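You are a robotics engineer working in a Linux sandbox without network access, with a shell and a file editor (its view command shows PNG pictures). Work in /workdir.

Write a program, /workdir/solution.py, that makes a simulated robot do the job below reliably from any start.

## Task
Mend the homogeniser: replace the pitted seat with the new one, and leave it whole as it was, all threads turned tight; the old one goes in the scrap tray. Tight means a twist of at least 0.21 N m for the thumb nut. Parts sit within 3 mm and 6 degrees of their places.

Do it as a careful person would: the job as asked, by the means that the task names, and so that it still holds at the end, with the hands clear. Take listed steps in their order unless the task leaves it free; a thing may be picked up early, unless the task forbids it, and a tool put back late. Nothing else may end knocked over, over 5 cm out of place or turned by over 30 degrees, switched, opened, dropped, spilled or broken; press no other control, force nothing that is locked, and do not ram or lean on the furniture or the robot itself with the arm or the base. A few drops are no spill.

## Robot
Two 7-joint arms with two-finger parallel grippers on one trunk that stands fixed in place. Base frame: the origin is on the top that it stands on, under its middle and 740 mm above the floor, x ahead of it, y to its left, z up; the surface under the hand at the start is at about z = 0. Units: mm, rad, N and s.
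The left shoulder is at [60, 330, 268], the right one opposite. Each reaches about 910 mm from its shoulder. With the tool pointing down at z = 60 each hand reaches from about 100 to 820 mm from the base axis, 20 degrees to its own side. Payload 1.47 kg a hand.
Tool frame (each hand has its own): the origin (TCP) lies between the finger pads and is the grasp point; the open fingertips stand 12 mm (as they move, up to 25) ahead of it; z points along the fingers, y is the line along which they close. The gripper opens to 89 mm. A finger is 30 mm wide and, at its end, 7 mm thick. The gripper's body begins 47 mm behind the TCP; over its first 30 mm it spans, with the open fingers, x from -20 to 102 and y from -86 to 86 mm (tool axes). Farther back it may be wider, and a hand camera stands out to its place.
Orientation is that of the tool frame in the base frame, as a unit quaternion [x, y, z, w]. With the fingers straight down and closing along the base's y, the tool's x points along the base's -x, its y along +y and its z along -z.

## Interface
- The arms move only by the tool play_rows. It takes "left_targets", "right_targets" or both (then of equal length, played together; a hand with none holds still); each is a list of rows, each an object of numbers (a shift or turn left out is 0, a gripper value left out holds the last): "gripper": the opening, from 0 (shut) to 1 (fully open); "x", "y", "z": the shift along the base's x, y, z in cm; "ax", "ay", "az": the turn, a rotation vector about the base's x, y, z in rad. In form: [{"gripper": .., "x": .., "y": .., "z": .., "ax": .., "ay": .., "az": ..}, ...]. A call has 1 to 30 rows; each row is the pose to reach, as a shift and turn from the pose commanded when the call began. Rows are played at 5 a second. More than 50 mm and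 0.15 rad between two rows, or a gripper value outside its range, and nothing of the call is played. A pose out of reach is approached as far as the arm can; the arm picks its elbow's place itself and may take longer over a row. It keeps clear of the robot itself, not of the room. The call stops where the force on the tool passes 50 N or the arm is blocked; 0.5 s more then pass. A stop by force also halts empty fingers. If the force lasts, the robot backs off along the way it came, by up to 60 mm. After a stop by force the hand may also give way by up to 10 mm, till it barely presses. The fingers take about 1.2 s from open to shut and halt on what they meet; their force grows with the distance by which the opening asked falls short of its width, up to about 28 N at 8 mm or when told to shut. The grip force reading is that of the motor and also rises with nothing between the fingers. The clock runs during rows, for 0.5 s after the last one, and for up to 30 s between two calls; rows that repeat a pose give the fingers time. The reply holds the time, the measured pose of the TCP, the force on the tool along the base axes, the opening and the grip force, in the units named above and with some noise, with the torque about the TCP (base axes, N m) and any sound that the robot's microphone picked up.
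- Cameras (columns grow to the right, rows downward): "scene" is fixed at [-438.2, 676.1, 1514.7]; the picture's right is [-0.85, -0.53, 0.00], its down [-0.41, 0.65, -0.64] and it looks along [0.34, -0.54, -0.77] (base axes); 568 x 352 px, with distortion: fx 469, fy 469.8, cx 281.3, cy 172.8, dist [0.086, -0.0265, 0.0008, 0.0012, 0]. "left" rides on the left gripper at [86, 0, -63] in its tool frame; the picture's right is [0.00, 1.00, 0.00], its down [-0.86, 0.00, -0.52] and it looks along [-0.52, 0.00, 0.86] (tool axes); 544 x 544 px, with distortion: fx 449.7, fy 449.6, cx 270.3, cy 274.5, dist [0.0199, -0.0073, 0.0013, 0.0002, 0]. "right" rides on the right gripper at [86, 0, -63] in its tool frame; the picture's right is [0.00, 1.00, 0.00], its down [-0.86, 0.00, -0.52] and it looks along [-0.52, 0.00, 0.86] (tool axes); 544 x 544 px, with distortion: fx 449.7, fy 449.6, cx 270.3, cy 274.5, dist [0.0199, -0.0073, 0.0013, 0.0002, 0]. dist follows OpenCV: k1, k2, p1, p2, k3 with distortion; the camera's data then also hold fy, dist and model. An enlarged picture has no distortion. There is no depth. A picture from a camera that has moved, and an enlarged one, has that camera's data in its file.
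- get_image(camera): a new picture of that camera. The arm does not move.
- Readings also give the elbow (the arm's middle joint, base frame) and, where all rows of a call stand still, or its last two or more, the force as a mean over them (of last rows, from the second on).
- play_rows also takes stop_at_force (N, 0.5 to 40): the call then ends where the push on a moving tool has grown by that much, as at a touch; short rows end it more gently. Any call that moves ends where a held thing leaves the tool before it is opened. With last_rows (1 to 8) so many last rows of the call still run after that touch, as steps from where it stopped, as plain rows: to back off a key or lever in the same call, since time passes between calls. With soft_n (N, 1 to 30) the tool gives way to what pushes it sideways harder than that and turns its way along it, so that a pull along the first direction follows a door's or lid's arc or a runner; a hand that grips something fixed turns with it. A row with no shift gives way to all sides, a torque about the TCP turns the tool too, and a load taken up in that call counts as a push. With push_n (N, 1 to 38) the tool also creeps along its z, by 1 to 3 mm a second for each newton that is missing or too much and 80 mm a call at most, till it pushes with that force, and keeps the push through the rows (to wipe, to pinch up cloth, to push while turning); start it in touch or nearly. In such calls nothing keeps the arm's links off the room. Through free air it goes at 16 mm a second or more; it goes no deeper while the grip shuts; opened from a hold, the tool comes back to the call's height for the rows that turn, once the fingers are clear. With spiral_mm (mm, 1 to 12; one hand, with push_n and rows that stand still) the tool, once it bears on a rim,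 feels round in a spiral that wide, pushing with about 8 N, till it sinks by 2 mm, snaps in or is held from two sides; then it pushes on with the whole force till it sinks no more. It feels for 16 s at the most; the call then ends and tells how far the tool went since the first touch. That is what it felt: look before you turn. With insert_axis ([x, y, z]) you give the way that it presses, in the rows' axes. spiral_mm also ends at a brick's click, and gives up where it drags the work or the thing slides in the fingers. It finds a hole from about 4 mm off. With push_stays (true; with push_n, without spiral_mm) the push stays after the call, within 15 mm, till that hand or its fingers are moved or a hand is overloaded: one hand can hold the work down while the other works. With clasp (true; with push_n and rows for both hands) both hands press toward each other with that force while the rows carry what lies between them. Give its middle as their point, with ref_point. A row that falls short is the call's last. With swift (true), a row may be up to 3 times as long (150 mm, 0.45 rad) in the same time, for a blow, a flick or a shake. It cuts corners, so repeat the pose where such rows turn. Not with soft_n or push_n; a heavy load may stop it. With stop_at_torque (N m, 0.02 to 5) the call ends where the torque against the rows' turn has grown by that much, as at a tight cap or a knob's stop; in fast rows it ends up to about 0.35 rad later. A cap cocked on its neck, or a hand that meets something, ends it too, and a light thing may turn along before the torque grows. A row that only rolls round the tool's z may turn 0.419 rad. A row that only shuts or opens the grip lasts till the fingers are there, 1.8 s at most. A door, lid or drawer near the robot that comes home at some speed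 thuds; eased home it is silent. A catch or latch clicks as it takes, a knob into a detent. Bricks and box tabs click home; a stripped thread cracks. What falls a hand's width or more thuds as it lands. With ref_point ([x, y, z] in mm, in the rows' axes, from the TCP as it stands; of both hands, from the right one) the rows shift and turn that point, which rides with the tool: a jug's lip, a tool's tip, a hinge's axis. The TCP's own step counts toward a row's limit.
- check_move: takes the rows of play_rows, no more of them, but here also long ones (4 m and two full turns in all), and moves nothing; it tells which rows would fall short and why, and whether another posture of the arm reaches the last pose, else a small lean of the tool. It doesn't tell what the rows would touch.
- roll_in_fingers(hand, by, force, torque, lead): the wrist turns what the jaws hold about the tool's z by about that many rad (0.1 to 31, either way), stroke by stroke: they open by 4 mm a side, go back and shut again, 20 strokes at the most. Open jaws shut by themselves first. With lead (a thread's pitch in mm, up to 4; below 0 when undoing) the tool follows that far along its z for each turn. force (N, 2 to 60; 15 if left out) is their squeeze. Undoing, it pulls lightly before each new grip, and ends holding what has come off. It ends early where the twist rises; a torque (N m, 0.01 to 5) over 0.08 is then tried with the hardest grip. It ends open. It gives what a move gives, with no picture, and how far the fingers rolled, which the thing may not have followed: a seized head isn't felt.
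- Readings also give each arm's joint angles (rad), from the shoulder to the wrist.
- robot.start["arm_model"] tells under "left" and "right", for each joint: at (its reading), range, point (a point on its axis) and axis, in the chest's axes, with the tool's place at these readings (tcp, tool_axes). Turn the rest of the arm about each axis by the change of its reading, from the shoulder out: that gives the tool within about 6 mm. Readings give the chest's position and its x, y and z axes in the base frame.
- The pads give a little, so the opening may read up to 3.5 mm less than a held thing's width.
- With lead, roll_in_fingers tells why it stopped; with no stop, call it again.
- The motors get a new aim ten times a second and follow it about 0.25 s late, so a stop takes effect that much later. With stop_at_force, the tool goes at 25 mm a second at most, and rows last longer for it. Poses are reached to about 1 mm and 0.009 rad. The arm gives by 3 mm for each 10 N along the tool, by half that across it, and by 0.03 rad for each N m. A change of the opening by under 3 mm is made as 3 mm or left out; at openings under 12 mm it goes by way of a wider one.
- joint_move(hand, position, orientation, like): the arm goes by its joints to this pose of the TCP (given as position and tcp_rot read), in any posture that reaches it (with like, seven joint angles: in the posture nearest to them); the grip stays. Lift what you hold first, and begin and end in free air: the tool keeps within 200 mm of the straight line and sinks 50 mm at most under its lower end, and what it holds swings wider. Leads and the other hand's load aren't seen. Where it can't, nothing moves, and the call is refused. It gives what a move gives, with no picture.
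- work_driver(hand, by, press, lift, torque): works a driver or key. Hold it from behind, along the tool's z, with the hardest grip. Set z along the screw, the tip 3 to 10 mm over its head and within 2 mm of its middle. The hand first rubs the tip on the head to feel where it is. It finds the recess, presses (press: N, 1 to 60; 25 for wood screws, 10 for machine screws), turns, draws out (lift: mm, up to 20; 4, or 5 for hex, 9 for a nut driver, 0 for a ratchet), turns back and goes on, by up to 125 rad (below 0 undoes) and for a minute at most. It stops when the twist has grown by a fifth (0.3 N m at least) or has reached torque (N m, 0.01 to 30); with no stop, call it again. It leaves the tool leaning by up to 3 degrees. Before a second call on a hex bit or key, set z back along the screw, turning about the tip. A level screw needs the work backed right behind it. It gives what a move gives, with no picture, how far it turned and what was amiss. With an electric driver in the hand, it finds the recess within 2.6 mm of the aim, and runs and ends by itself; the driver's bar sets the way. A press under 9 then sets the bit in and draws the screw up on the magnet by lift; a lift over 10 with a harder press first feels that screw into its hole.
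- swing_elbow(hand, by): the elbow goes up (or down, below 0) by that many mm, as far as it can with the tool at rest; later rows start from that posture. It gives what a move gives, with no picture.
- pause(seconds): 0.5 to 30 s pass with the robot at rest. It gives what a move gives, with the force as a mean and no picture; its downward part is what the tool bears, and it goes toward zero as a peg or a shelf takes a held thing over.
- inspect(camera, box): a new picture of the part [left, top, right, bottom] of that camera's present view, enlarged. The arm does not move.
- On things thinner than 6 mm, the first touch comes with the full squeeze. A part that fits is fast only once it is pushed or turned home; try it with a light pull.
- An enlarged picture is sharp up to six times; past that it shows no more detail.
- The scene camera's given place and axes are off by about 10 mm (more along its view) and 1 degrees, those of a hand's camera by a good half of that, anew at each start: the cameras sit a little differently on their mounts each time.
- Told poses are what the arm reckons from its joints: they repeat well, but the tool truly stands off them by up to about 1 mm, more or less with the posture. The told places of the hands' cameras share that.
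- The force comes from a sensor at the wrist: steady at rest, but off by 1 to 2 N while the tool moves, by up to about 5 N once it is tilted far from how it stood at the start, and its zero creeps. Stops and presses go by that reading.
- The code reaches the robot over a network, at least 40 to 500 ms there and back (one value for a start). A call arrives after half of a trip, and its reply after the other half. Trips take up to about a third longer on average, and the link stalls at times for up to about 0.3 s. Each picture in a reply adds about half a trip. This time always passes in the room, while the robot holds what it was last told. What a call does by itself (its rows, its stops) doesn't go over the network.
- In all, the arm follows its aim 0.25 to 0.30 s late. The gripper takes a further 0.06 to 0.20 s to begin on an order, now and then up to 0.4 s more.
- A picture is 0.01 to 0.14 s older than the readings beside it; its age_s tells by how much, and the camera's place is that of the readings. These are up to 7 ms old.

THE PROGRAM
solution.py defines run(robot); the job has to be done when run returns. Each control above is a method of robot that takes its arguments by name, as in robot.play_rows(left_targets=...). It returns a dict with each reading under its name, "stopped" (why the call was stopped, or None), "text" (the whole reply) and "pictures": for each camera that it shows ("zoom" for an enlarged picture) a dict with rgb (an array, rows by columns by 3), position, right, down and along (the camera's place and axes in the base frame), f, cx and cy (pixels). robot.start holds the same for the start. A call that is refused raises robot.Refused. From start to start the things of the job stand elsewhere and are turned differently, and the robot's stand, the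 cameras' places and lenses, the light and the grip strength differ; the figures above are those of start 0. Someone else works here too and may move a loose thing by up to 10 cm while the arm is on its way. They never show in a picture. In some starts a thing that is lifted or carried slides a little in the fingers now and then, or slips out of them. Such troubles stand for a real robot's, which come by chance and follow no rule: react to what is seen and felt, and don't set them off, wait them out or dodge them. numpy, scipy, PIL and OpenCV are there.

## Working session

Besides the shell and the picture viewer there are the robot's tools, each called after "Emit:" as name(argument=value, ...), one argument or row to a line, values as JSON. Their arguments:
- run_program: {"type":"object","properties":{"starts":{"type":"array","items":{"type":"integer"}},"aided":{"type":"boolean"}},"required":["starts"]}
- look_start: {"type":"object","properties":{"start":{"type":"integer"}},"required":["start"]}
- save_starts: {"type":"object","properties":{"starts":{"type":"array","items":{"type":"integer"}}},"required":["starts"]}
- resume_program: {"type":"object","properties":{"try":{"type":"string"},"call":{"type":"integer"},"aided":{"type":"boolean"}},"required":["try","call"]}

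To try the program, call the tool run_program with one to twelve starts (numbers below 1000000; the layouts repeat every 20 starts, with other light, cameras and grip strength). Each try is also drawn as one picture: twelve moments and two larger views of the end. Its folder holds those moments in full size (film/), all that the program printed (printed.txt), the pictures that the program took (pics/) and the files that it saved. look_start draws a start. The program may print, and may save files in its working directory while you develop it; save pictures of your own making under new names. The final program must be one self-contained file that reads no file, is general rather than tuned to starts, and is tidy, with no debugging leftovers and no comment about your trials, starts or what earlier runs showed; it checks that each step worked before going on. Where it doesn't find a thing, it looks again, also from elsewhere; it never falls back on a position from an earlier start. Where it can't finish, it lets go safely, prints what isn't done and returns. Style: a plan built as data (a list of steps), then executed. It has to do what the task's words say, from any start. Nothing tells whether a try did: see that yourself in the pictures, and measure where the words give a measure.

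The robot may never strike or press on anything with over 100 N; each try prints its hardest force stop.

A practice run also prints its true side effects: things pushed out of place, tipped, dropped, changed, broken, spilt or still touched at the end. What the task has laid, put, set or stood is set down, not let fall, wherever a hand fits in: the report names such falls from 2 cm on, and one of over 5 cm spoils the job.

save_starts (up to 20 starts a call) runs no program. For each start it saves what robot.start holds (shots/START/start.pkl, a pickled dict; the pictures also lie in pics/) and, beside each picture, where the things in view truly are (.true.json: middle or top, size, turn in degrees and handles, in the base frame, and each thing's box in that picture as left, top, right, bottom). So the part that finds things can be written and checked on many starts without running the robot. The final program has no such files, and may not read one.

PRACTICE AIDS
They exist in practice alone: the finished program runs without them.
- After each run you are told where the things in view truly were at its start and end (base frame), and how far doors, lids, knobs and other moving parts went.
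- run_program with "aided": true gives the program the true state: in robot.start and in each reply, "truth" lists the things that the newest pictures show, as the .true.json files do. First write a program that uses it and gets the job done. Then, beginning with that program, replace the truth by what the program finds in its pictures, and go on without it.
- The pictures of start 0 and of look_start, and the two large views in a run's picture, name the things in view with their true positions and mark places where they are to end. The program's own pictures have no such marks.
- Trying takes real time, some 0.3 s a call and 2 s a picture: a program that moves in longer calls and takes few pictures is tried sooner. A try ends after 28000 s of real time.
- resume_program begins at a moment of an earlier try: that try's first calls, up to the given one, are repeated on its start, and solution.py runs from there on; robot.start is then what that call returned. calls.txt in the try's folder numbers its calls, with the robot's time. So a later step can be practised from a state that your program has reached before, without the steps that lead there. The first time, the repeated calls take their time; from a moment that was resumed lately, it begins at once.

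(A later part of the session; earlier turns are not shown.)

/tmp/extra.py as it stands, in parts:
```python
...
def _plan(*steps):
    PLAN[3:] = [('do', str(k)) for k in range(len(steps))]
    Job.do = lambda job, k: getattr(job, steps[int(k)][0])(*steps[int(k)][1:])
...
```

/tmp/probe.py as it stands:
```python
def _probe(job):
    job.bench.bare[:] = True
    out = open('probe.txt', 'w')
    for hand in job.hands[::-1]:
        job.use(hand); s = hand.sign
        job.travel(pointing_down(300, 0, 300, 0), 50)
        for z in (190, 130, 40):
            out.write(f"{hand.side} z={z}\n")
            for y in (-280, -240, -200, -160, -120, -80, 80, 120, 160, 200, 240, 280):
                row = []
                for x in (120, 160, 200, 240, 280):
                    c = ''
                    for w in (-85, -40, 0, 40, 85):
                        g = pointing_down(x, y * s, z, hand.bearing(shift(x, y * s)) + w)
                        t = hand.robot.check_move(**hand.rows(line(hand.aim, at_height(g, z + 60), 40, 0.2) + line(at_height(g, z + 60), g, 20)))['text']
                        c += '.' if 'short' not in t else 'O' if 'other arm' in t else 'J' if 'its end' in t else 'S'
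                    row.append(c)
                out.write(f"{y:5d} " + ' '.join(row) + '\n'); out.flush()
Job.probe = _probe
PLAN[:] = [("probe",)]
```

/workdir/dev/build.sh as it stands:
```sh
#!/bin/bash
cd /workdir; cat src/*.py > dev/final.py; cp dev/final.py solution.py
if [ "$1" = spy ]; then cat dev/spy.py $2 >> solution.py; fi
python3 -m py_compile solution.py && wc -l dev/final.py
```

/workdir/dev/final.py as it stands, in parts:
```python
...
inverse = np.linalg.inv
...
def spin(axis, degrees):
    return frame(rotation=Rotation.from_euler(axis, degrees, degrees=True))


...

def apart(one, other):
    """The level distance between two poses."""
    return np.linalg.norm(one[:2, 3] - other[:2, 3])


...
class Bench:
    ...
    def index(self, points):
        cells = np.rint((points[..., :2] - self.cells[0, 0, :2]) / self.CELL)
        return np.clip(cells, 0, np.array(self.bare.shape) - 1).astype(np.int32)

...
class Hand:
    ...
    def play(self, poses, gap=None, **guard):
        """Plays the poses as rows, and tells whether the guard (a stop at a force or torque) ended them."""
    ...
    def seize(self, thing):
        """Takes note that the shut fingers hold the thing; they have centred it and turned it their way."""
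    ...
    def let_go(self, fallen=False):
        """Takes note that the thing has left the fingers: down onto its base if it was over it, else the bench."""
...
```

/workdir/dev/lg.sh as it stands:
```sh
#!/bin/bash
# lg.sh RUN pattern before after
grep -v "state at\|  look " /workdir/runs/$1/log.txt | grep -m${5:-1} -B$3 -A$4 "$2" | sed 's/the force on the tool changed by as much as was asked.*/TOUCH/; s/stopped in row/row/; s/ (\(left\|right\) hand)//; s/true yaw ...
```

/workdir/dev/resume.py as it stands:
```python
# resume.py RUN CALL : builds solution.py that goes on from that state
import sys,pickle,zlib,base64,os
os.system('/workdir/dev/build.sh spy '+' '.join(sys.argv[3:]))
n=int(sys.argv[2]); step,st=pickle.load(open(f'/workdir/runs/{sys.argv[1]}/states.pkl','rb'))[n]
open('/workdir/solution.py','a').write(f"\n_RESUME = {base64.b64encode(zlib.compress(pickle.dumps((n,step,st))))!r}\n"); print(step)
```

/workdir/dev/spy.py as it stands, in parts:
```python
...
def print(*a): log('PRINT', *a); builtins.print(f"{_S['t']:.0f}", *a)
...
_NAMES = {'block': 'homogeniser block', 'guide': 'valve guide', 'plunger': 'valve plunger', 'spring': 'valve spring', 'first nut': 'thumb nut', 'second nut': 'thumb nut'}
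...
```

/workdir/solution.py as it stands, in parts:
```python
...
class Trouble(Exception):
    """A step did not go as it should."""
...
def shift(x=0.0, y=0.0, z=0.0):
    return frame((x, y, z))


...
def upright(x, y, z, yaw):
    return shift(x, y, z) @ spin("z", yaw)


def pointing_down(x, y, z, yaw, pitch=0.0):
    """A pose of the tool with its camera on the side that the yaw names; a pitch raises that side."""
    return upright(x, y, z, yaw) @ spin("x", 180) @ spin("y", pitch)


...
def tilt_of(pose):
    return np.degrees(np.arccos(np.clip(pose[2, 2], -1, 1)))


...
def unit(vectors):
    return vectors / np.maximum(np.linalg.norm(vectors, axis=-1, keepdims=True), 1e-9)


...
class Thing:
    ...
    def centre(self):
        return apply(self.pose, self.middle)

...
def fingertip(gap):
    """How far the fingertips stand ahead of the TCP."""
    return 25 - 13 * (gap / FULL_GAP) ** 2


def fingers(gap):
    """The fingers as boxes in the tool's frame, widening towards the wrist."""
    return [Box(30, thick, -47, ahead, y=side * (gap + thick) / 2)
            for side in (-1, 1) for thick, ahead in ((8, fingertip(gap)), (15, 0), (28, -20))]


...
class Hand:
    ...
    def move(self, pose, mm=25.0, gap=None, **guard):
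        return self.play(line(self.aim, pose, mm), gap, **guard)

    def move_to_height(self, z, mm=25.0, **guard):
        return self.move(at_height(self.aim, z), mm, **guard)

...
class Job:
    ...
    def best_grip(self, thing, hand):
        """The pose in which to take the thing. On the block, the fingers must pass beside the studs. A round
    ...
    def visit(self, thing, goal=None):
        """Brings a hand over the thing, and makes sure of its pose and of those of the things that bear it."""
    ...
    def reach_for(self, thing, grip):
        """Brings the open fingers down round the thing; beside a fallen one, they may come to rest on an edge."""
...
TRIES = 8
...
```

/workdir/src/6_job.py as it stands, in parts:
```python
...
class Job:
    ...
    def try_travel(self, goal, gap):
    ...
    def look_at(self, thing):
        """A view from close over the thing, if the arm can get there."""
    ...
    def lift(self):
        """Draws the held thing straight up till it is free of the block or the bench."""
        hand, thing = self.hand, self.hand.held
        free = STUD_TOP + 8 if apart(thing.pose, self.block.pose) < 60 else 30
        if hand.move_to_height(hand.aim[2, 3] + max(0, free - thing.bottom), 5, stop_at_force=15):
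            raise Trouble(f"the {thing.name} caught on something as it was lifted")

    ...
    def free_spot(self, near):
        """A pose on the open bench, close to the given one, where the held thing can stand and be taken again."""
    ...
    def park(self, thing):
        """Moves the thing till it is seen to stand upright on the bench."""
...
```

```bash
cd /workdir; python3 - <<'E'
import sys; sys.path.insert(0,'/workdir/dev'); from ed import sub
sub('3','''        self.reversible = "seat" in name        # whether its ends are alike
''','''        self.reversible = "seat" in name or name == "yoke"      # whether its top and its foot are alike
''')
sub('3','''    @property
    def parked(self):''','''    @property
    def on_its_side(self):
        return not self.round and tilt_of(self.pose) > 60

    @property
    def parked(self):''')
sub('3','''            leans = {"standing": [("y", 0)], "lying": [], "perched": zip("yyyyyxx", (-22, -10, 0, 10, 22, -20, 20))}
''','''            leans = {"standing": [("y", 0)], "lying": [("x", 90), ("x", -90)],
                     "perched": zip("yyyyyxx", (-22, -10, 0, 10, 22, -20, 20))}
''')
sub('6','''        """The pose in which to take the thing. On the block, the fingers must pass beside the studs. A round
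        thing that has tipped is best taken across its lean, and so that pitching the hand will right it."""
        tilt, pose = tilt_of(thing.pose), thing.pose
        if thing.round and thing.tipped:
            lean = np.degrees(np.arctan2(pose[1, 2], pose[0, 2]))
''','''        """The pose in which to take the thing. On the block, the fingers must pass beside the studs. A round
        thing that has tipped is best taken across its lean, and so that pitching the hand will right it.
        For a bar on its side, it is the pose in front of its top face from which to push it back."""
        tilt, pose = tilt_of(thing.pose), thing.pose
        lean = np.degrees(np.arctan2(pose[1, 2], pose[0, 2]))
        if thing.on_its_side:
            z = thing.bottom + thing.width - 7 + fingertip(thing.width + 24)
            grips = [(upright(*thing.centre[:2], z, lean + side) @ pointing_down(thing.middle[2] + 22, 0, 0, turn), 0)
                     for side in ((0, 180) if thing.reversible else (0,)) for turn in (0, 180)]
        elif thing.round and thing.tipped:
''')
sub('6','''    def take(self, thing):
        """Picks up a thing that has just been found."""
''','''    def push_flat(self, bar):
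        """Pushes a bar that lies on its side back onto its foot, with the edges of the open fingers."""
        hand, start = self.hand, self.best_grip(bar, self.hand)
        self.reach_for(bar, start)
        push = unit((bar.centre - start[:3, 3]) * (1, 1, 0)) * (1.5 * bar.middle[2] + 13)
        hand.move(shift(*push) @ hand.aim, 2.5, stop_at_force=8)
        hand.move_to_height(hand.aim[2, 3] + 60, 12)
        self.visit(bar)
        if bar.on_its_side:
            raise Trouble(f"the {bar.name} still lies on its side")

    def take(self, thing):
        """Picks up a thing that has just been found."""
        if thing.on_its_side:
            self.push_flat(thing)
''')
E
cat > /tmp/x.py <<'E'
_EXTRA = ([], 2); TRIES = 3
E
python3 dev/resume.py 040_start65 356 /tmp/x.py; tail -3 solution.py | cut -c1-80
```

```text
1513 dev/final.py
('fit', 'yoke')
_EXTRA = ([], 2); TRIES = 3

_RESUME = b'eJztnHtUE1cexycmkBRZUGqxdWmhrfWN1vWFlXBHUKMiWKmP1kOVAAmh5ZHmAYp2iWJB
```

Emit:
resume_program(
  try="040_start65",
  call=356,
  aided=true,
)

```text
start 65: the program ran to its end; ended at 1020 s after 50 calls; force stops 0; side effects: none; picture: runs/041_start65/film.png
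truly, at the start (base frame, mm): homogeniser block middle [184.0, 57.0, 61.0], turned -148.0 degrees; new seat middle [387.0, 200.0, 13.0], turned -108.0 degrees; valve guide middle [184.0, 57.0, 44.0], turned -148.0 degrees; valve plunger middle [184.0, 57.0, 77.0], turned -148.0 degrees; yoke middle [184.0, 57.0, 100.0], turned -147.0 degrees; thumb nut middle [218.0, 79.0, 114.0], turned -148.0 degrees; thumb nut middle [150.0, 36.0, 114.0], turned -148.0 degrees; scrap top [334.0, -519.0, 4.0], turned -59.0 degrees; spares tray middle [394.0, 198.0, 9.0], turned -108.0 degrees; leaflet middle [589.0, -225.0, 133.0], turned -87.0 degrees; glove pack middle [635.0, 320.0, 38.0], turned -90.0 degrees
truly, at the end (base frame, mm): homogeniser block middle [184.0, 57.0, 61.0], turned -148.0 degrees; new seat middle [184.0, 58.0, 33.0], turned 122.0 degrees; valve guide middle [185.0, 57.0, 44.0], turned -148.0 degrees; valve plunger middle [185.0, 57.0, 77.0], turned -148.0 degrees; valve spring middle [185.0, 57.0, 82.0], turned -148.0 degrees; yoke middle [340.0, -186.0, 13.0], turned -152.0 degrees; thumb nut middle [221.0, -58.0, 9.0], turned 2.0 degrees; thumb nut middle [301.0, -18.0, 9.0], turned -156.0 degrees; pitted seat middle [335.0, -520.0, 13.0], turned 161.0 degrees; scrap top [334.0, -519.0, 4.0], turned -59.0 degrees; scrap tray middle [334.0, -519.0, 9.0], turned -59.0 degrees
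885 fit yoke: the yoke still lies on its side
936 fit yoke: the yoke still lies on its side
987 fit yoke: the yoke still lies on its side
1020 Not done: fit yoke; fit second nut
```

```bash
cd /workdir; W=140 dev/lg.sh 041_start65 "still lies" 26 0 | sed 's/ J\[[^]]*\]//'
```

```text
 0.0 STEP fit yoke cpu 1
 816.1 #358 r play3 [270.3,-75.0,129.7] h33 F[-0.7,0.9,-0.8] Tz-0.01 g44.0 
 816.1 see yoke 0.18 (323.4,-166.1,0.0 y27.2 t0.0) err [ 4.4 -20.1 -7. ] ty -153.0 tilt 90 
 816.1 see yoke 0.47 (321.9,-150.9,13.0 y27.3 t90.0) err [ 0.2 0.4 -0. ] ty -153.0 tilt 90 
 816.1 see yoke 0.28 (95.2,-26.9,19.8 y-36.3 t21.7) err [-225.6 120.4 12.4] ty -153.0 tilt 90 
 816.1 see yoke 0.00 
 852.7 #361 r play22 [318.9,-145.4,130.2] h118 F[-0.9,0.7,-0.7] Tz-0.01 g44.0 
 852.7 see yoke 0.24 (486.4,-167.1,-0.0 y53.2 t0.0) err [167.4 -21.1 -7. ] ty -153.0 tilt 90 
 852.7 see yoke 0.54 (316.0,-140.9,13.0 y27.3 t90.0) err [-0.3 -0.3 -0. ] ty -153.0 tilt 90 
 852.7 see yoke 0.00 
 852.7 see yoke 0.00 
 873.4 #364 r play2 [305.6,-121.1,130.2] h117 F[-0.9,0.4,-0.6] Tz0.0 g49.9 
 875.0 #365 r play3 [305.5,-122.0,58.8] h117 F[-1.0,0.5,-0.7] Tz0.01 g49.9 
 877.6 #366 r play8 [305.8,-121.3,40.3] h117 F[-0.9,0.4,-0.5] Tz0.0 g49.9 
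 880.5 #367 r play9 [314.1,-138.2,39.8] h117 F[-0.9,0.4,-0.5] Tz0.01 g49.9 row 9: TOUCH
 882.8 #368 r play5 [313.8,-138.2,100.3] h117 F[-0.8,0.7,-0.6] Tz-0.01 g49.9 
 884.8 #370 r play2 [318.2,-146.6,130.3] h117 F[-0.8,0.7,-0.6] Tz0.0 g44.0 
 884.8 see yoke 0.23 (487.0,-170.2,-0.0 y49.8 t0.0) err [162. -11.2 -7. ] ty -153.0 tilt 90 
 884.8 see yoke 0.64 (322.6,-153.6,13.0 y27.5 t90.0) err [ 0.4 0.1 -0. ] ty -153.0 tilt 90 
 884.8 see yoke 0.00 
 884.8 PRINT fit yoke: the yoke still lies on its side
```

```bash
cd /workdir; python3 - <<'E'
import sys; sys.path.insert(0,'/workdir/dev'); from ed import sub
sub('6','''        For a bar on its side, it is the pose in front of its top face from which to push it back."""
        tilt, pose = tilt_of(thing.pose), thing.pose
        lean = np.degrees(np.arctan2(pose[1, 2], pose[0, 2]))
        if thing.on_its_side:
            z = thing.bottom + thing.width - 7 + fingertip(thing.width + 24)
            grips = [(upright(*thing.centre[:2], z, lean + side) @ pointing_down(thing.middle[2] + 22, 0, 0, turn), 0)
                     for side in ((0, 180) if thing.reversible else (0,)) for turn in (0, 180)]
''','''        A bar on its side is taken by its upper edge, beside what it may bear."""
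        tilt, lean, pose = tilt_of(thing.pose), lean_of(thing.pose), thing.pose
        if thing.on_its_side:
            edge = upright(*thing.centre[:2], thing.bottom + thing.width, lean)
            grips = [(edge @ pointing_down(0, along, 12, turn), 0) for along in (-33, 33) for turn in (90, 270)]
''')
sub('1','''def apart(one, other):''','''def lean_of(pose):
    """The side to which a tilted pose leans."""
    return np.degrees(np.arctan2(pose[1, 2], pose[0, 2]))


def apart(one, other):''')
s=open('/workdir/src/6_job.py').read()
a=s.index('    def push_flat(self, bar):'); b=s.index('    def take(self, thing):')
s=s[:a]+'''    def lay_flat(self, bar):
        """Leans a bar that lies on its side past its balance, and lets it sink onto its foot."""
        hand, grip, half = self.hand, self.best_grip(bar, self.hand), bar.middle[2]
        angles = np.linspace(0, np.degrees(np.arctan2(2 * half, bar.width)) + 18, 12)
        edges = [upright(*bar.centre[:2], bar.bottom, lean_of(bar.pose) + side) @ shift(x=half)
                 for side in ((180, 0) if bar.reversible else (180,))]
        ways = [[shift(z=1) @ edge @ spin("y", angle) @ inverse(edge) @ grip for angle in angles] for edge in edges]
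        effort = self.effort(bar, hand)
        self.reach_for(bar, grip)
        hand.grip(0)
        hand.play(min(ways, key=lambda way: effort(way[-1])), stop_at_force=15)
        hand.grip(hand.gap + 6)
        hand.move(hand.aim @ shift(z=-40), 5)
        self.visit(bar)
        if bar.on_its_side:
            raise Trouble(f"the {bar.name} still lies on its side")

'''+s[b:].replace('self.push_flat(thing)','self.lay_flat(thing)')
open('/workdir/src/6_job.py','w').write(s)
E
python3 dev/resume.py 040_start65 356 /tmp/x.py
```

```text
1522 dev/final.py
('fit', 'yoke')
```

Emit:
resume_program(
  try="040_start65",
  call=356,
  aided=true,
)

```text
start 65: the program ran to its end; ended at 1001 s after 76 calls; force stops 0; side effects: none; picture: runs/042_start65/film.png
truly, at the start (base frame, mm): homogeniser block middle [184.0, 57.0, 61.0], turned -148.0 degrees; new seat middle [387.0, 200.0, 13.0], turned -108.0 degrees; valve guide middle [184.0, 57.0, 44.0], turned -148.0 degrees; valve plunger middle [184.0, 57.0, 77.0], turned -148.0 degrees; yoke middle [184.0, 57.0, 100.0], turned -147.0 degrees; thumb nut middle [218.0, 79.0, 114.0], turned -148.0 degrees; thumb nut middle [150.0, 36.0, 114.0], turned -148.0 degrees; scrap top [334.0, -519.0, 4.0], turned -59.0 degrees; spares tray middle [394.0, 198.0, 9.0], turned -108.0 degrees; leaflet middle [589.0, -225.0, 133.0], turned -87.0 degrees; glove pack middle [635.0, 320.0, 38.0], turned -90.0 degrees
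truly, at the end (base frame, mm): homogeniser block middle [184.0, 57.0, 61.0], turned -148.0 degrees; valve guide middle [185.0, 57.0, 44.0], turned -148.0 degrees; valve plunger middle [185.0, 57.0, 77.0], turned -148.0 degrees; yoke middle [184.0, 56.0, 100.0], turned -148.0 degrees; thumb nut middle [221.0, -58.0, 9.0], turned 2.0 degrees; thumb nut middle [150.0, 36.0, 122.0], turned -153.0 degrees; pitted seat middle [335.0, -520.0, 13.0], turned 161.0 degrees; scrap top [334.0, -519.0, 4.0], turned -59.0 degrees; scrap tray middle [334.0, -519.0, 9.0], turned -59.0 degrees
1000 The homogeniser is mended.
```

```bash
cd /workdir; cat >> dev/probe.py <<'E'
def _drop(job, name, p0, p1, z, roll=0):
    thing = job.things[name]; job.park(thing); hand = job.hand; effort = job.effort(thing, hand)
    grip = job.best_grip(thing, hand) if not p0 else min((pointing_down(*thing.centre[:2], 2.5 + 15 * abs(np.sin(np.radians(p0))), h, p0) @ shift(z=-fingertip(thing.width)) for h in range(0, 360, 30)), key=effort)
    job.reach_for(thing, grip); hand.grip(0); hand.seize(thing); job.lift(); spot = job.free_spot(shift(330, 150 * hand.sign))[:2, 3]
    for pose in sorted((pointing_down(*spot, z, h, p1) @ spin('x', roll) for h in range(0, 360, 30)), key=effort):
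        if job.try_travel(pose, None): break
    hand.let_go(fallen=True); hand.grip(70); hand.move_to_height(190); job.look_at(thing)
    _S['t0'] = _S['t']; print('dropped', name, [(t['tilt'], t['centre'][2]) for t in _S['truth'][_NAMES.get(name, name)]])
def _mend(job, name):
    job.park(job.things[name]); print('parked', name, [t['tilt'] for t in _S['truth'][_NAMES.get(name, name)]], round(_S['t'] - _S['t0']))
Job.drop, Job.mend = _drop, _mend
E
cat > /tmp/x.py <<'E'
A, B = 'first nut', 'second nut'
def D(name, *args): return [s for a in args for s in (('drop', name, *a), ('mend', name))]
V = {1: [('unscrew', A)] + D(A, (-20, 80, 60), (-20, 90, 65), (-20, 70, 55)) + [('fit', A)],
     2: D('new seat', (-20, 80, 60), (-20, 40, 55), (-20, 90, 70)),
     3: [('unscrew', A), ('unscrew', B), ('take_off', 'yoke')] + D('yoke', (0, 0, 60, 40), (0, 0, 70, -50)) + [('take_off', 'guide')] + D('guide', (0, 0, 70, 55)) + [('fit', n) for n in ('guide', 'plunger', 'spring', 'yoke')]}
_run2 = run
TRIES = 4
def run(robot):
    b = next(t for t in robot.start['truth'] if t['name'] == 'homogeniser block')['centre']
    v = KEY[min(KEY, key=lambda k: abs(k[0] - b[0]) + abs(k[1] - b[1]))]
    _plan(*V[v]); _run2(robot)
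KEY = {(298.0, -115.0): 1, (289.0, -150.0): 2, (334.0, -244.0): 3, (326.0, -195.0): 1, (184.0, 57.0): 1, (223.0, -121.0): 3, (336.0, -179.0): 2, (324.0, 252.0): 1}
E
cat dev/probe.py /tmp/x.py > /tmp/extra.py; dev/build.sh spy /tmp/extra.py
```

```text
1522 dev/final.py
```

Emit:
run_program(
  starts=[1,2,3,5,6,8],
  aided=true,
)

```text
start 1: the program ran to its end; ended at 1570 s after 560 calls; force stops 1, the hardest at 50 N; side effects: none; picture: runs/043_start1/film.png
truly, at the start (base frame, mm): homogeniser block middle [298.0, -115.0, 61.0], turned -74.0 degrees; new seat middle [348.0, 299.0, 13.0], turned -88.0 degrees; valve guide middle [298.0, -115.0, 44.0], turned -74.0 degrees; valve plunger middle [298.0, -115.0, 77.0], turned -74.0 degrees; yoke middle [298.0, -115.0, 100.0], turned -73.0 degrees; thumb nut middle [287.0, -77.0, 114.0], turned -74.0 degrees; thumb nut middle [309.0, -153.0, 114.0], turned -74.0 degrees; scrap top [330.0, -428.0, 4.0], turned -103.0 degrees; leaflet middle [521.0, -71.0, 133.0], turned -83.0 degrees; scrap tray middle [330.0, -428.0, 9.0], turned -103.0 degrees; wipes pack middle [635.0, -520.0, 38.0], turned -90.0 degrees
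truly, at the end (base frame, mm): homogeniser block middle [298.0, -115.0, 61.0], turned -74.0 degrees; new seat middle [348.0, 299.0, 13.0], turned -88.0 degrees; valve guide middle [298.0, -115.0, 44.0], turned -74.0 degrees; valve plunger middle [298.0, -115.0, 77.0], turned -74.0 degrees; yoke middle [298.0, -115.0, 100.0], turned -73.0 degrees; thumb nut middle [287.0, -77.0, 114.0], turned -74.0 degrees; thumb nut middle [164.0, -295.0, 14.0], turned -25.0 degrees; scrap top [330.0, -430.0, 4.0], turned -104.0 degrees; scrap tray middle [330.0, -430.0, 9.0], turned -104.0 degrees
341 dropped first nut [(0, 114.0), (90, 14.0)]
424 parked first nut [0, 0] 83
459 dropped first nut [(0, 114.0), (90, 14.0)]
627 do 4: the fingers met something on their way to the first nut
1005 do 4: no hand gets a close look at the first nut
1344 do 4: no hand gets a close look at the first nut
1557 do 4: no hand gets a close look at the first nut
1570 Not done: do 4; do 5; do 6; do 7

start 2: the program ran to its end; ended at 492 s after 259 calls; force stops 1, the hardest at 50 N; side effects: none; picture: runs/043_start2/film.png
truly, at the start (base frame, mm): homogeniser block middle [289.0, -150.0, 61.0], turned -115.0 degrees; valve guide middle [289.0, -150.0, 44.0], turned -115.0 degrees; valve plunger middle [289.0, -150.0, 77.0], turned -115.0 degrees; valve spring middle [289.0, -150.0, 82.0], turned -115.0 degrees; yoke middle [289.0, -150.0, 100.0], turned -115.0 degrees; thumb nut middle [306.0, -114.0, 114.0], turned -115.0 degrees; thumb nut middle [272.0, -186.0, 114.0], turned -115.0 degrees; scrap top [328.0, -466.0, 4.0], turned -99.0 degrees; scrap tray middle [328.0, -466.0, 9.0], turned -99.0 degrees; leaflet middle [505.0, -133.0, 133.0], turned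 -89.0 degrees; wipes pack middle [585.0, -570.0, 38.0], turned -90.0 degrees
truly, at the end (base frame, mm): homogeniser block middle [289.0, -150.0, 61.0], turned -115.0 degrees; new seat middle [182.0, -98.0, 9.0], turned -21.0 degrees; valve guide middle [289.0, -150.0, 44.0], turned -115.0 degrees; valve plunger middle [288.0, -150.0, 77.0], turned -115.0 degrees; valve spring middle [288.0, -150.0, 82.0], turned -115.0 degrees; yoke middle [289.0, -150.0, 100.0], turned -115.0 degrees; thumb nut middle [306.0, -114.0, 114.0], turned -115.0 degrees; thumb nut middle [272.0, -186.0, 114.0], turned -115.0 degrees; scrap top [328.0, -466.0, 4.0], turned -99.0 degrees; scrap tray middle [328.0, -466.0, 9.0], turned -99.0 degrees; wipes pack middle [585.0, -570.0, 38.0], turned -90.0 degrees
186 dropped new seat [(90, 12.0)]
196 do 1: the left hand has no way to [208.  78. 130.]
309 parked new seat [0] 123
328 do 2: the right hand could not go on (stopped in row 22 (right hand): the force on the tool passed its limit at 50 N (the readings are from after the stop); the commanded pose is now the measured one)
370 dropped new seat [(0, 9.0)]
371 parked new seat [0] 1
407 dropped new seat [(90, 12.0)]
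482 parked new seat [180] 75
492 The homogeniser is mended.

start 3: the program ran to its end; ended at 771 s after 401 calls; force stops 0; side effects: none; picture: runs/043_start3/film.png
truly, at the start (base frame, mm): homogeniser block middle [334.0, -244.0, 61.0], turned -123.0 degrees; new seat middle [349.0, 235.0, 13.0], turned -88.0 degrees; valve guide middle [334.0, -244.0, 44.0], turned -123.0 degrees; valve plunger middle [334.0, -244.0, 77.0], turned -123.0 degrees; yoke middle [334.0, -244.0, 100.0], turned -123.0 degrees; thumb nut middle [356.0, -211.0, 114.0], turned -123.0 degrees; thumb nut middle [312.0, -277.0, 114.0], turned -123.0 degrees; scrap top [372.0, -533.0, 4.0], turned -64.0 degrees; leaflet middle [583.0, -127.0, 133.0], turned -98.0 degrees; scrap tray middle [372.0, -533.0, 9.0], turned -64.0 degrees; spares tray middle [357.0, 235.0, 9.0], turned -88.0 degrees
truly, at the end (base frame, mm): homogeniser block middle [334.0, -244.0, 61.0], turned -123.0 degrees; new seat middle [349.0, 235.0, 13.0], turned -88.0 degrees; valve guide middle [334.0, -244.0, 44.0], turned -123.0 degrees; valve plunger middle [334.0, -244.0, 77.0], turned -118.0 degrees; valve spring middle [334.0, -245.0, 82.0], turned -118.0 degrees; yoke middle [335.0, -244.0, 100.0], turned -124.0 degrees; thumb nut middle [261.0, -139.0, 9.0], turned 10.0 degrees; thumb nut middle [321.0, -79.0, 9.0], turned 42.0 degrees; scrap top [372.0, -533.0, 4.0], turned -64.0 degrees; scrap tray middle [372.0, -533.0, 9.0], turned -64.0 degrees
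460 dropped yoke [(90, 13.0)]
519 parked yoke [180] 59
541 dropped yoke [(0, 6.0)]
552 parked yoke [0] 10
627 dropped guide [(0, 14.0)]
646 parked guide [0] 18
771 The homogeniser is mended.

start 5: the program ran to its end; ended at 757 s after 370 calls; force stops 0; side effects: none; picture: runs/043_start5/film.png
truly, at the start (base frame, mm): homogeniser block middle [184.0, 57.0, 61.0], turned -148.0 degrees; new seat middle [387.0, 200.0, 13.0], turned -108.0 degrees; valve guide middle [184.0, 57.0, 44.0], turned -148.0 degrees; valve plunger middle [184.0, 57.0, 77.0], turned -148.0 degrees; valve spring middle [184.0, 57.0, 82.0], turned -148.0 degrees; yoke middle [184.0, 57.0, 100.0], turned -147.0 degrees; thumb nut middle [218.0, 79.0, 114.0], turned -148.0 degrees; thumb nut middle [150.0, 36.0, 114.0], turned -148.0 degrees; scrap top [334.0, -519.0, 4.0], turned -59.0 degrees; leaflet middle [589.0, -225.0, 133.0], turned -87.0 degrees; spares tray middle [394.0, 198.0, 9.0], turned -108.0 degrees
truly, at the end (base frame, mm): homogeniser block middle [184.0, 58.0, 61.0], turned -148.0 degrees; valve guide middle [184.0, 58.0, 44.0], turned -148.0 degrees; valve plunger middle [184.0, 58.0, 77.0], turned -148.0 degrees; valve spring middle [184.0, 58.0, 82.0], turned -148.0 degrees; yoke middle [184.0, 57.0, 100.0], turned -147.0 degrees; thumb nut middle [218.0, 79.0, 122.0], turned -68.0 degrees; thumb nut middle [151.0, 36.0, 114.0], turned -148.0 degrees; scrap top [334.0, -519.0, 4.0], turned -59.0 degrees; scrap tray middle [334.0, -519.0, 9.0], turned -59.0 degrees
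319 dropped first nut [(180, 9.0), (0, 114.0)]
483 parked first nut [0, 0] 164
523 dropped first nut [(180, 9.0), (0, 114.0)]
638 do 4: the fingers met something on their way to the first nut
675 parked first nut [0, 0] 152
710 dropped first nut [(0, 9.0), (0, 114.0)]
715 parked first nut [0, 0] 5
757 The homogeniser is mended.

start 6: the program ran to its end; ended at 696 s after 379 calls; force stops 0; side effects: none; picture: runs/043_start6/film.png
truly, at the start (base frame, mm): homogeniser block middle [223.0, -121.0, 61.0], turned -91.0 degrees; new seat middle [331.0, 217.0, 13.0], turned -93.0 degrees; valve guide middle [223.0, -121.0, 44.0], turned -91.0 degrees; valve plunger middle [223.0, -121.0, 77.0], turned -91.0 degrees; yoke middle [223.0, -121.0, 100.0], turned -91.0 degrees; thumb nut middle [224.0, -81.0, 114.0], turned -91.0 degrees; thumb nut middle [222.0, -161.0, 114.0], turned -91.0 degrees; scrap top [272.0, -617.0, 4.0], turned -109.0 degrees; leaflet middle [496.0, -107.0, 133.0], turned -94.0 degrees; scrap tray middle [272.0, -617.0, 9.0], turned -109.0 degrees
truly, at the end (base frame, mm): homogeniser block middle [223.0, -121.0, 61.0], turned -91.0 degrees; new seat middle [331.0, 217.0, 13.0], turned -93.0 degrees; valve guide middle [224.0, -121.0, 44.0], turned -91.0 degrees; valve plunger middle [223.0, -122.0, 77.0], turned -90.0 degrees; valve spring middle [222.0, -122.0, 82.0], turned -89.0 degrees; yoke middle [224.0, -121.0, 100.0], turned -91.0 degrees; thumb nut middle [220.0, 21.0, 9.0], turned -30.0 degrees; thumb nut middle [261.0, 81.0, 9.0], turned -155.0 degrees; scrap top [272.0, -617.0, 4.0], turned -109.0 degrees; scrap tray middle [272.0, -617.0, 9.0], turned -109.0 degrees; wipes pack middle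 [585.0, -620.0, 38.0], turned -90.0 degrees
452 dropped yoke [(0, 6.0)]
453 parked yoke [0] 1
480 dropped yoke [(0, 6.0)]
481 parked yoke [0] 1
564 dropped guide [(0, 14.0)]
566 parked guide [0] 2
696 The homogeniser is mended.

start 8: the program ran to its end; ended at 588 s after 259 calls; force stops 0; side effects: none; picture: runs/043_start8/film.png
truly, at the start (base frame, mm): homogeniser block middle [324.0, 252.0, 61.0], turned -95.0 degrees; new seat middle [372.0, 560.0, 13.0], turned -92.0 degrees; valve guide middle [324.0, 252.0, 44.0], turned -95.0 degrees; valve plunger middle [324.0, 252.0, 77.0], turned -95.0 degrees; valve spring middle [325.0, 252.0, 82.0], turned -95.0 degrees; yoke middle [325.0, 252.0, 100.0], turned -95.0 degrees; thumb nut middle [328.0, 292.0, 114.0], turned -95.0 degrees; thumb nut middle [321.0, 212.0, 114.0], turned -95.0 degrees; scrap top [317.0, -265.0, 4.0], turned -84.0 degrees; spares tray middle [380.0, 559.0, 9.0], turned -92.0 degrees; leaflet middle [555.0, 217.0, 133.0], turned -87.0 degrees; glove pack middle [635.0, 620.0, 38.0], turned -90.0 degrees
truly, at the end (base frame, mm): homogeniser block middle [324.0, 252.0, 61.0], turned -95.0 degrees; new seat middle [372.0, 560.0, 13.0], turned -92.0 degrees; valve guide middle [324.0, 252.0, 44.0], turned -95.0 degrees; valve plunger middle [324.0, 252.0, 77.0], turned -95.0 degrees; valve spring middle [324.0, 252.0, 82.0], turned -95.0 degrees; yoke middle [325.0, 252.0, 100.0], turned -95.0 degrees; thumb nut middle [328.0, 291.0, 114.0], turned -95.0 degrees; thumb nut middle [321.0, 212.0, 122.0], turned -110.0 degrees; scrap top [317.0, -265.0, 4.0], turned -84.0 degrees; spares tray middle [380.0, 559.0, 9.0], turned -92.0 degrees; folded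 blue t-shirt middle [149.0, -712.0, 29.0], turned -89.0 degrees; folded blue t-shirt middle [156.0, -709.0, 9.0], turned -91.0 degrees
353 dropped first nut [(0, 114.0), (90, 14.0)]
400 parked first nut [0, 0] 47
444 dropped first nut [(0, 114.0), (0, 9.0)]
483 parked first nut [0, 0] 39
519 dropped first nut [(0, 114.0), (0, 9.0)]
526 parked first nut [0, 0] 7
588 The homogeniser is mended.
```

```bash
cd /workdir; ls; ls runs | tail -30; wc -l src/*.py; cat dev/build.sh; cat dev/lg.sh
```

```text
__pycache__
dev
last.sh
log.txt
mont.py
pics
runs
shots
solution.py
src
start0
summ.py
037_start8
038_start1
038_start2
038_start3
038_start4
038_start5
038_start7
039_start1
039_start2
039_start3
039_start5
039_start7
040_start6
040_start60
040_start61
040_start62
040_start63
040_start64
040_start65
040_start67
040_start68
040_start69
041_start65
042_start65
043_start1
043_start2
043_start3
043_start5
043_start6
043_start8
   19 src/0_head.py
  222 src/1_geometry.py
  220 src/2_vision.py
  121 src/3_things.py
  196 src/4_scene.py
  183 src/5_hand.py
  513 src/6_job.py
   48 src/7_plan.py
 1522 total
#!/bin/bash
cd /workdir; cat src/*.py > dev/final.py; cp dev/final.py solution.py
if [ "$1" = spy ]; then cat dev/spy.py $2 >> solution.py; fi
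python3 -m py_compile solution.py && wc -l dev/final.py
#!/bin/bash
# lg.sh RUN pattern before after
grep -v "state at\|  look " /workdir/runs/$1/log.txt | grep -m${5:-1} -B$3 -A$4 "$2" | sed 's/the force on the tool changed by as much as was asked.*/TOUCH/; s/stopped in row/row/; s/ (\(left\|right\) hand)//; s/true yaw/ty/; s/ hand out of reach, approached as far as the arm can//' | tr -s ' ' | cut -c1-${W:-200}
```

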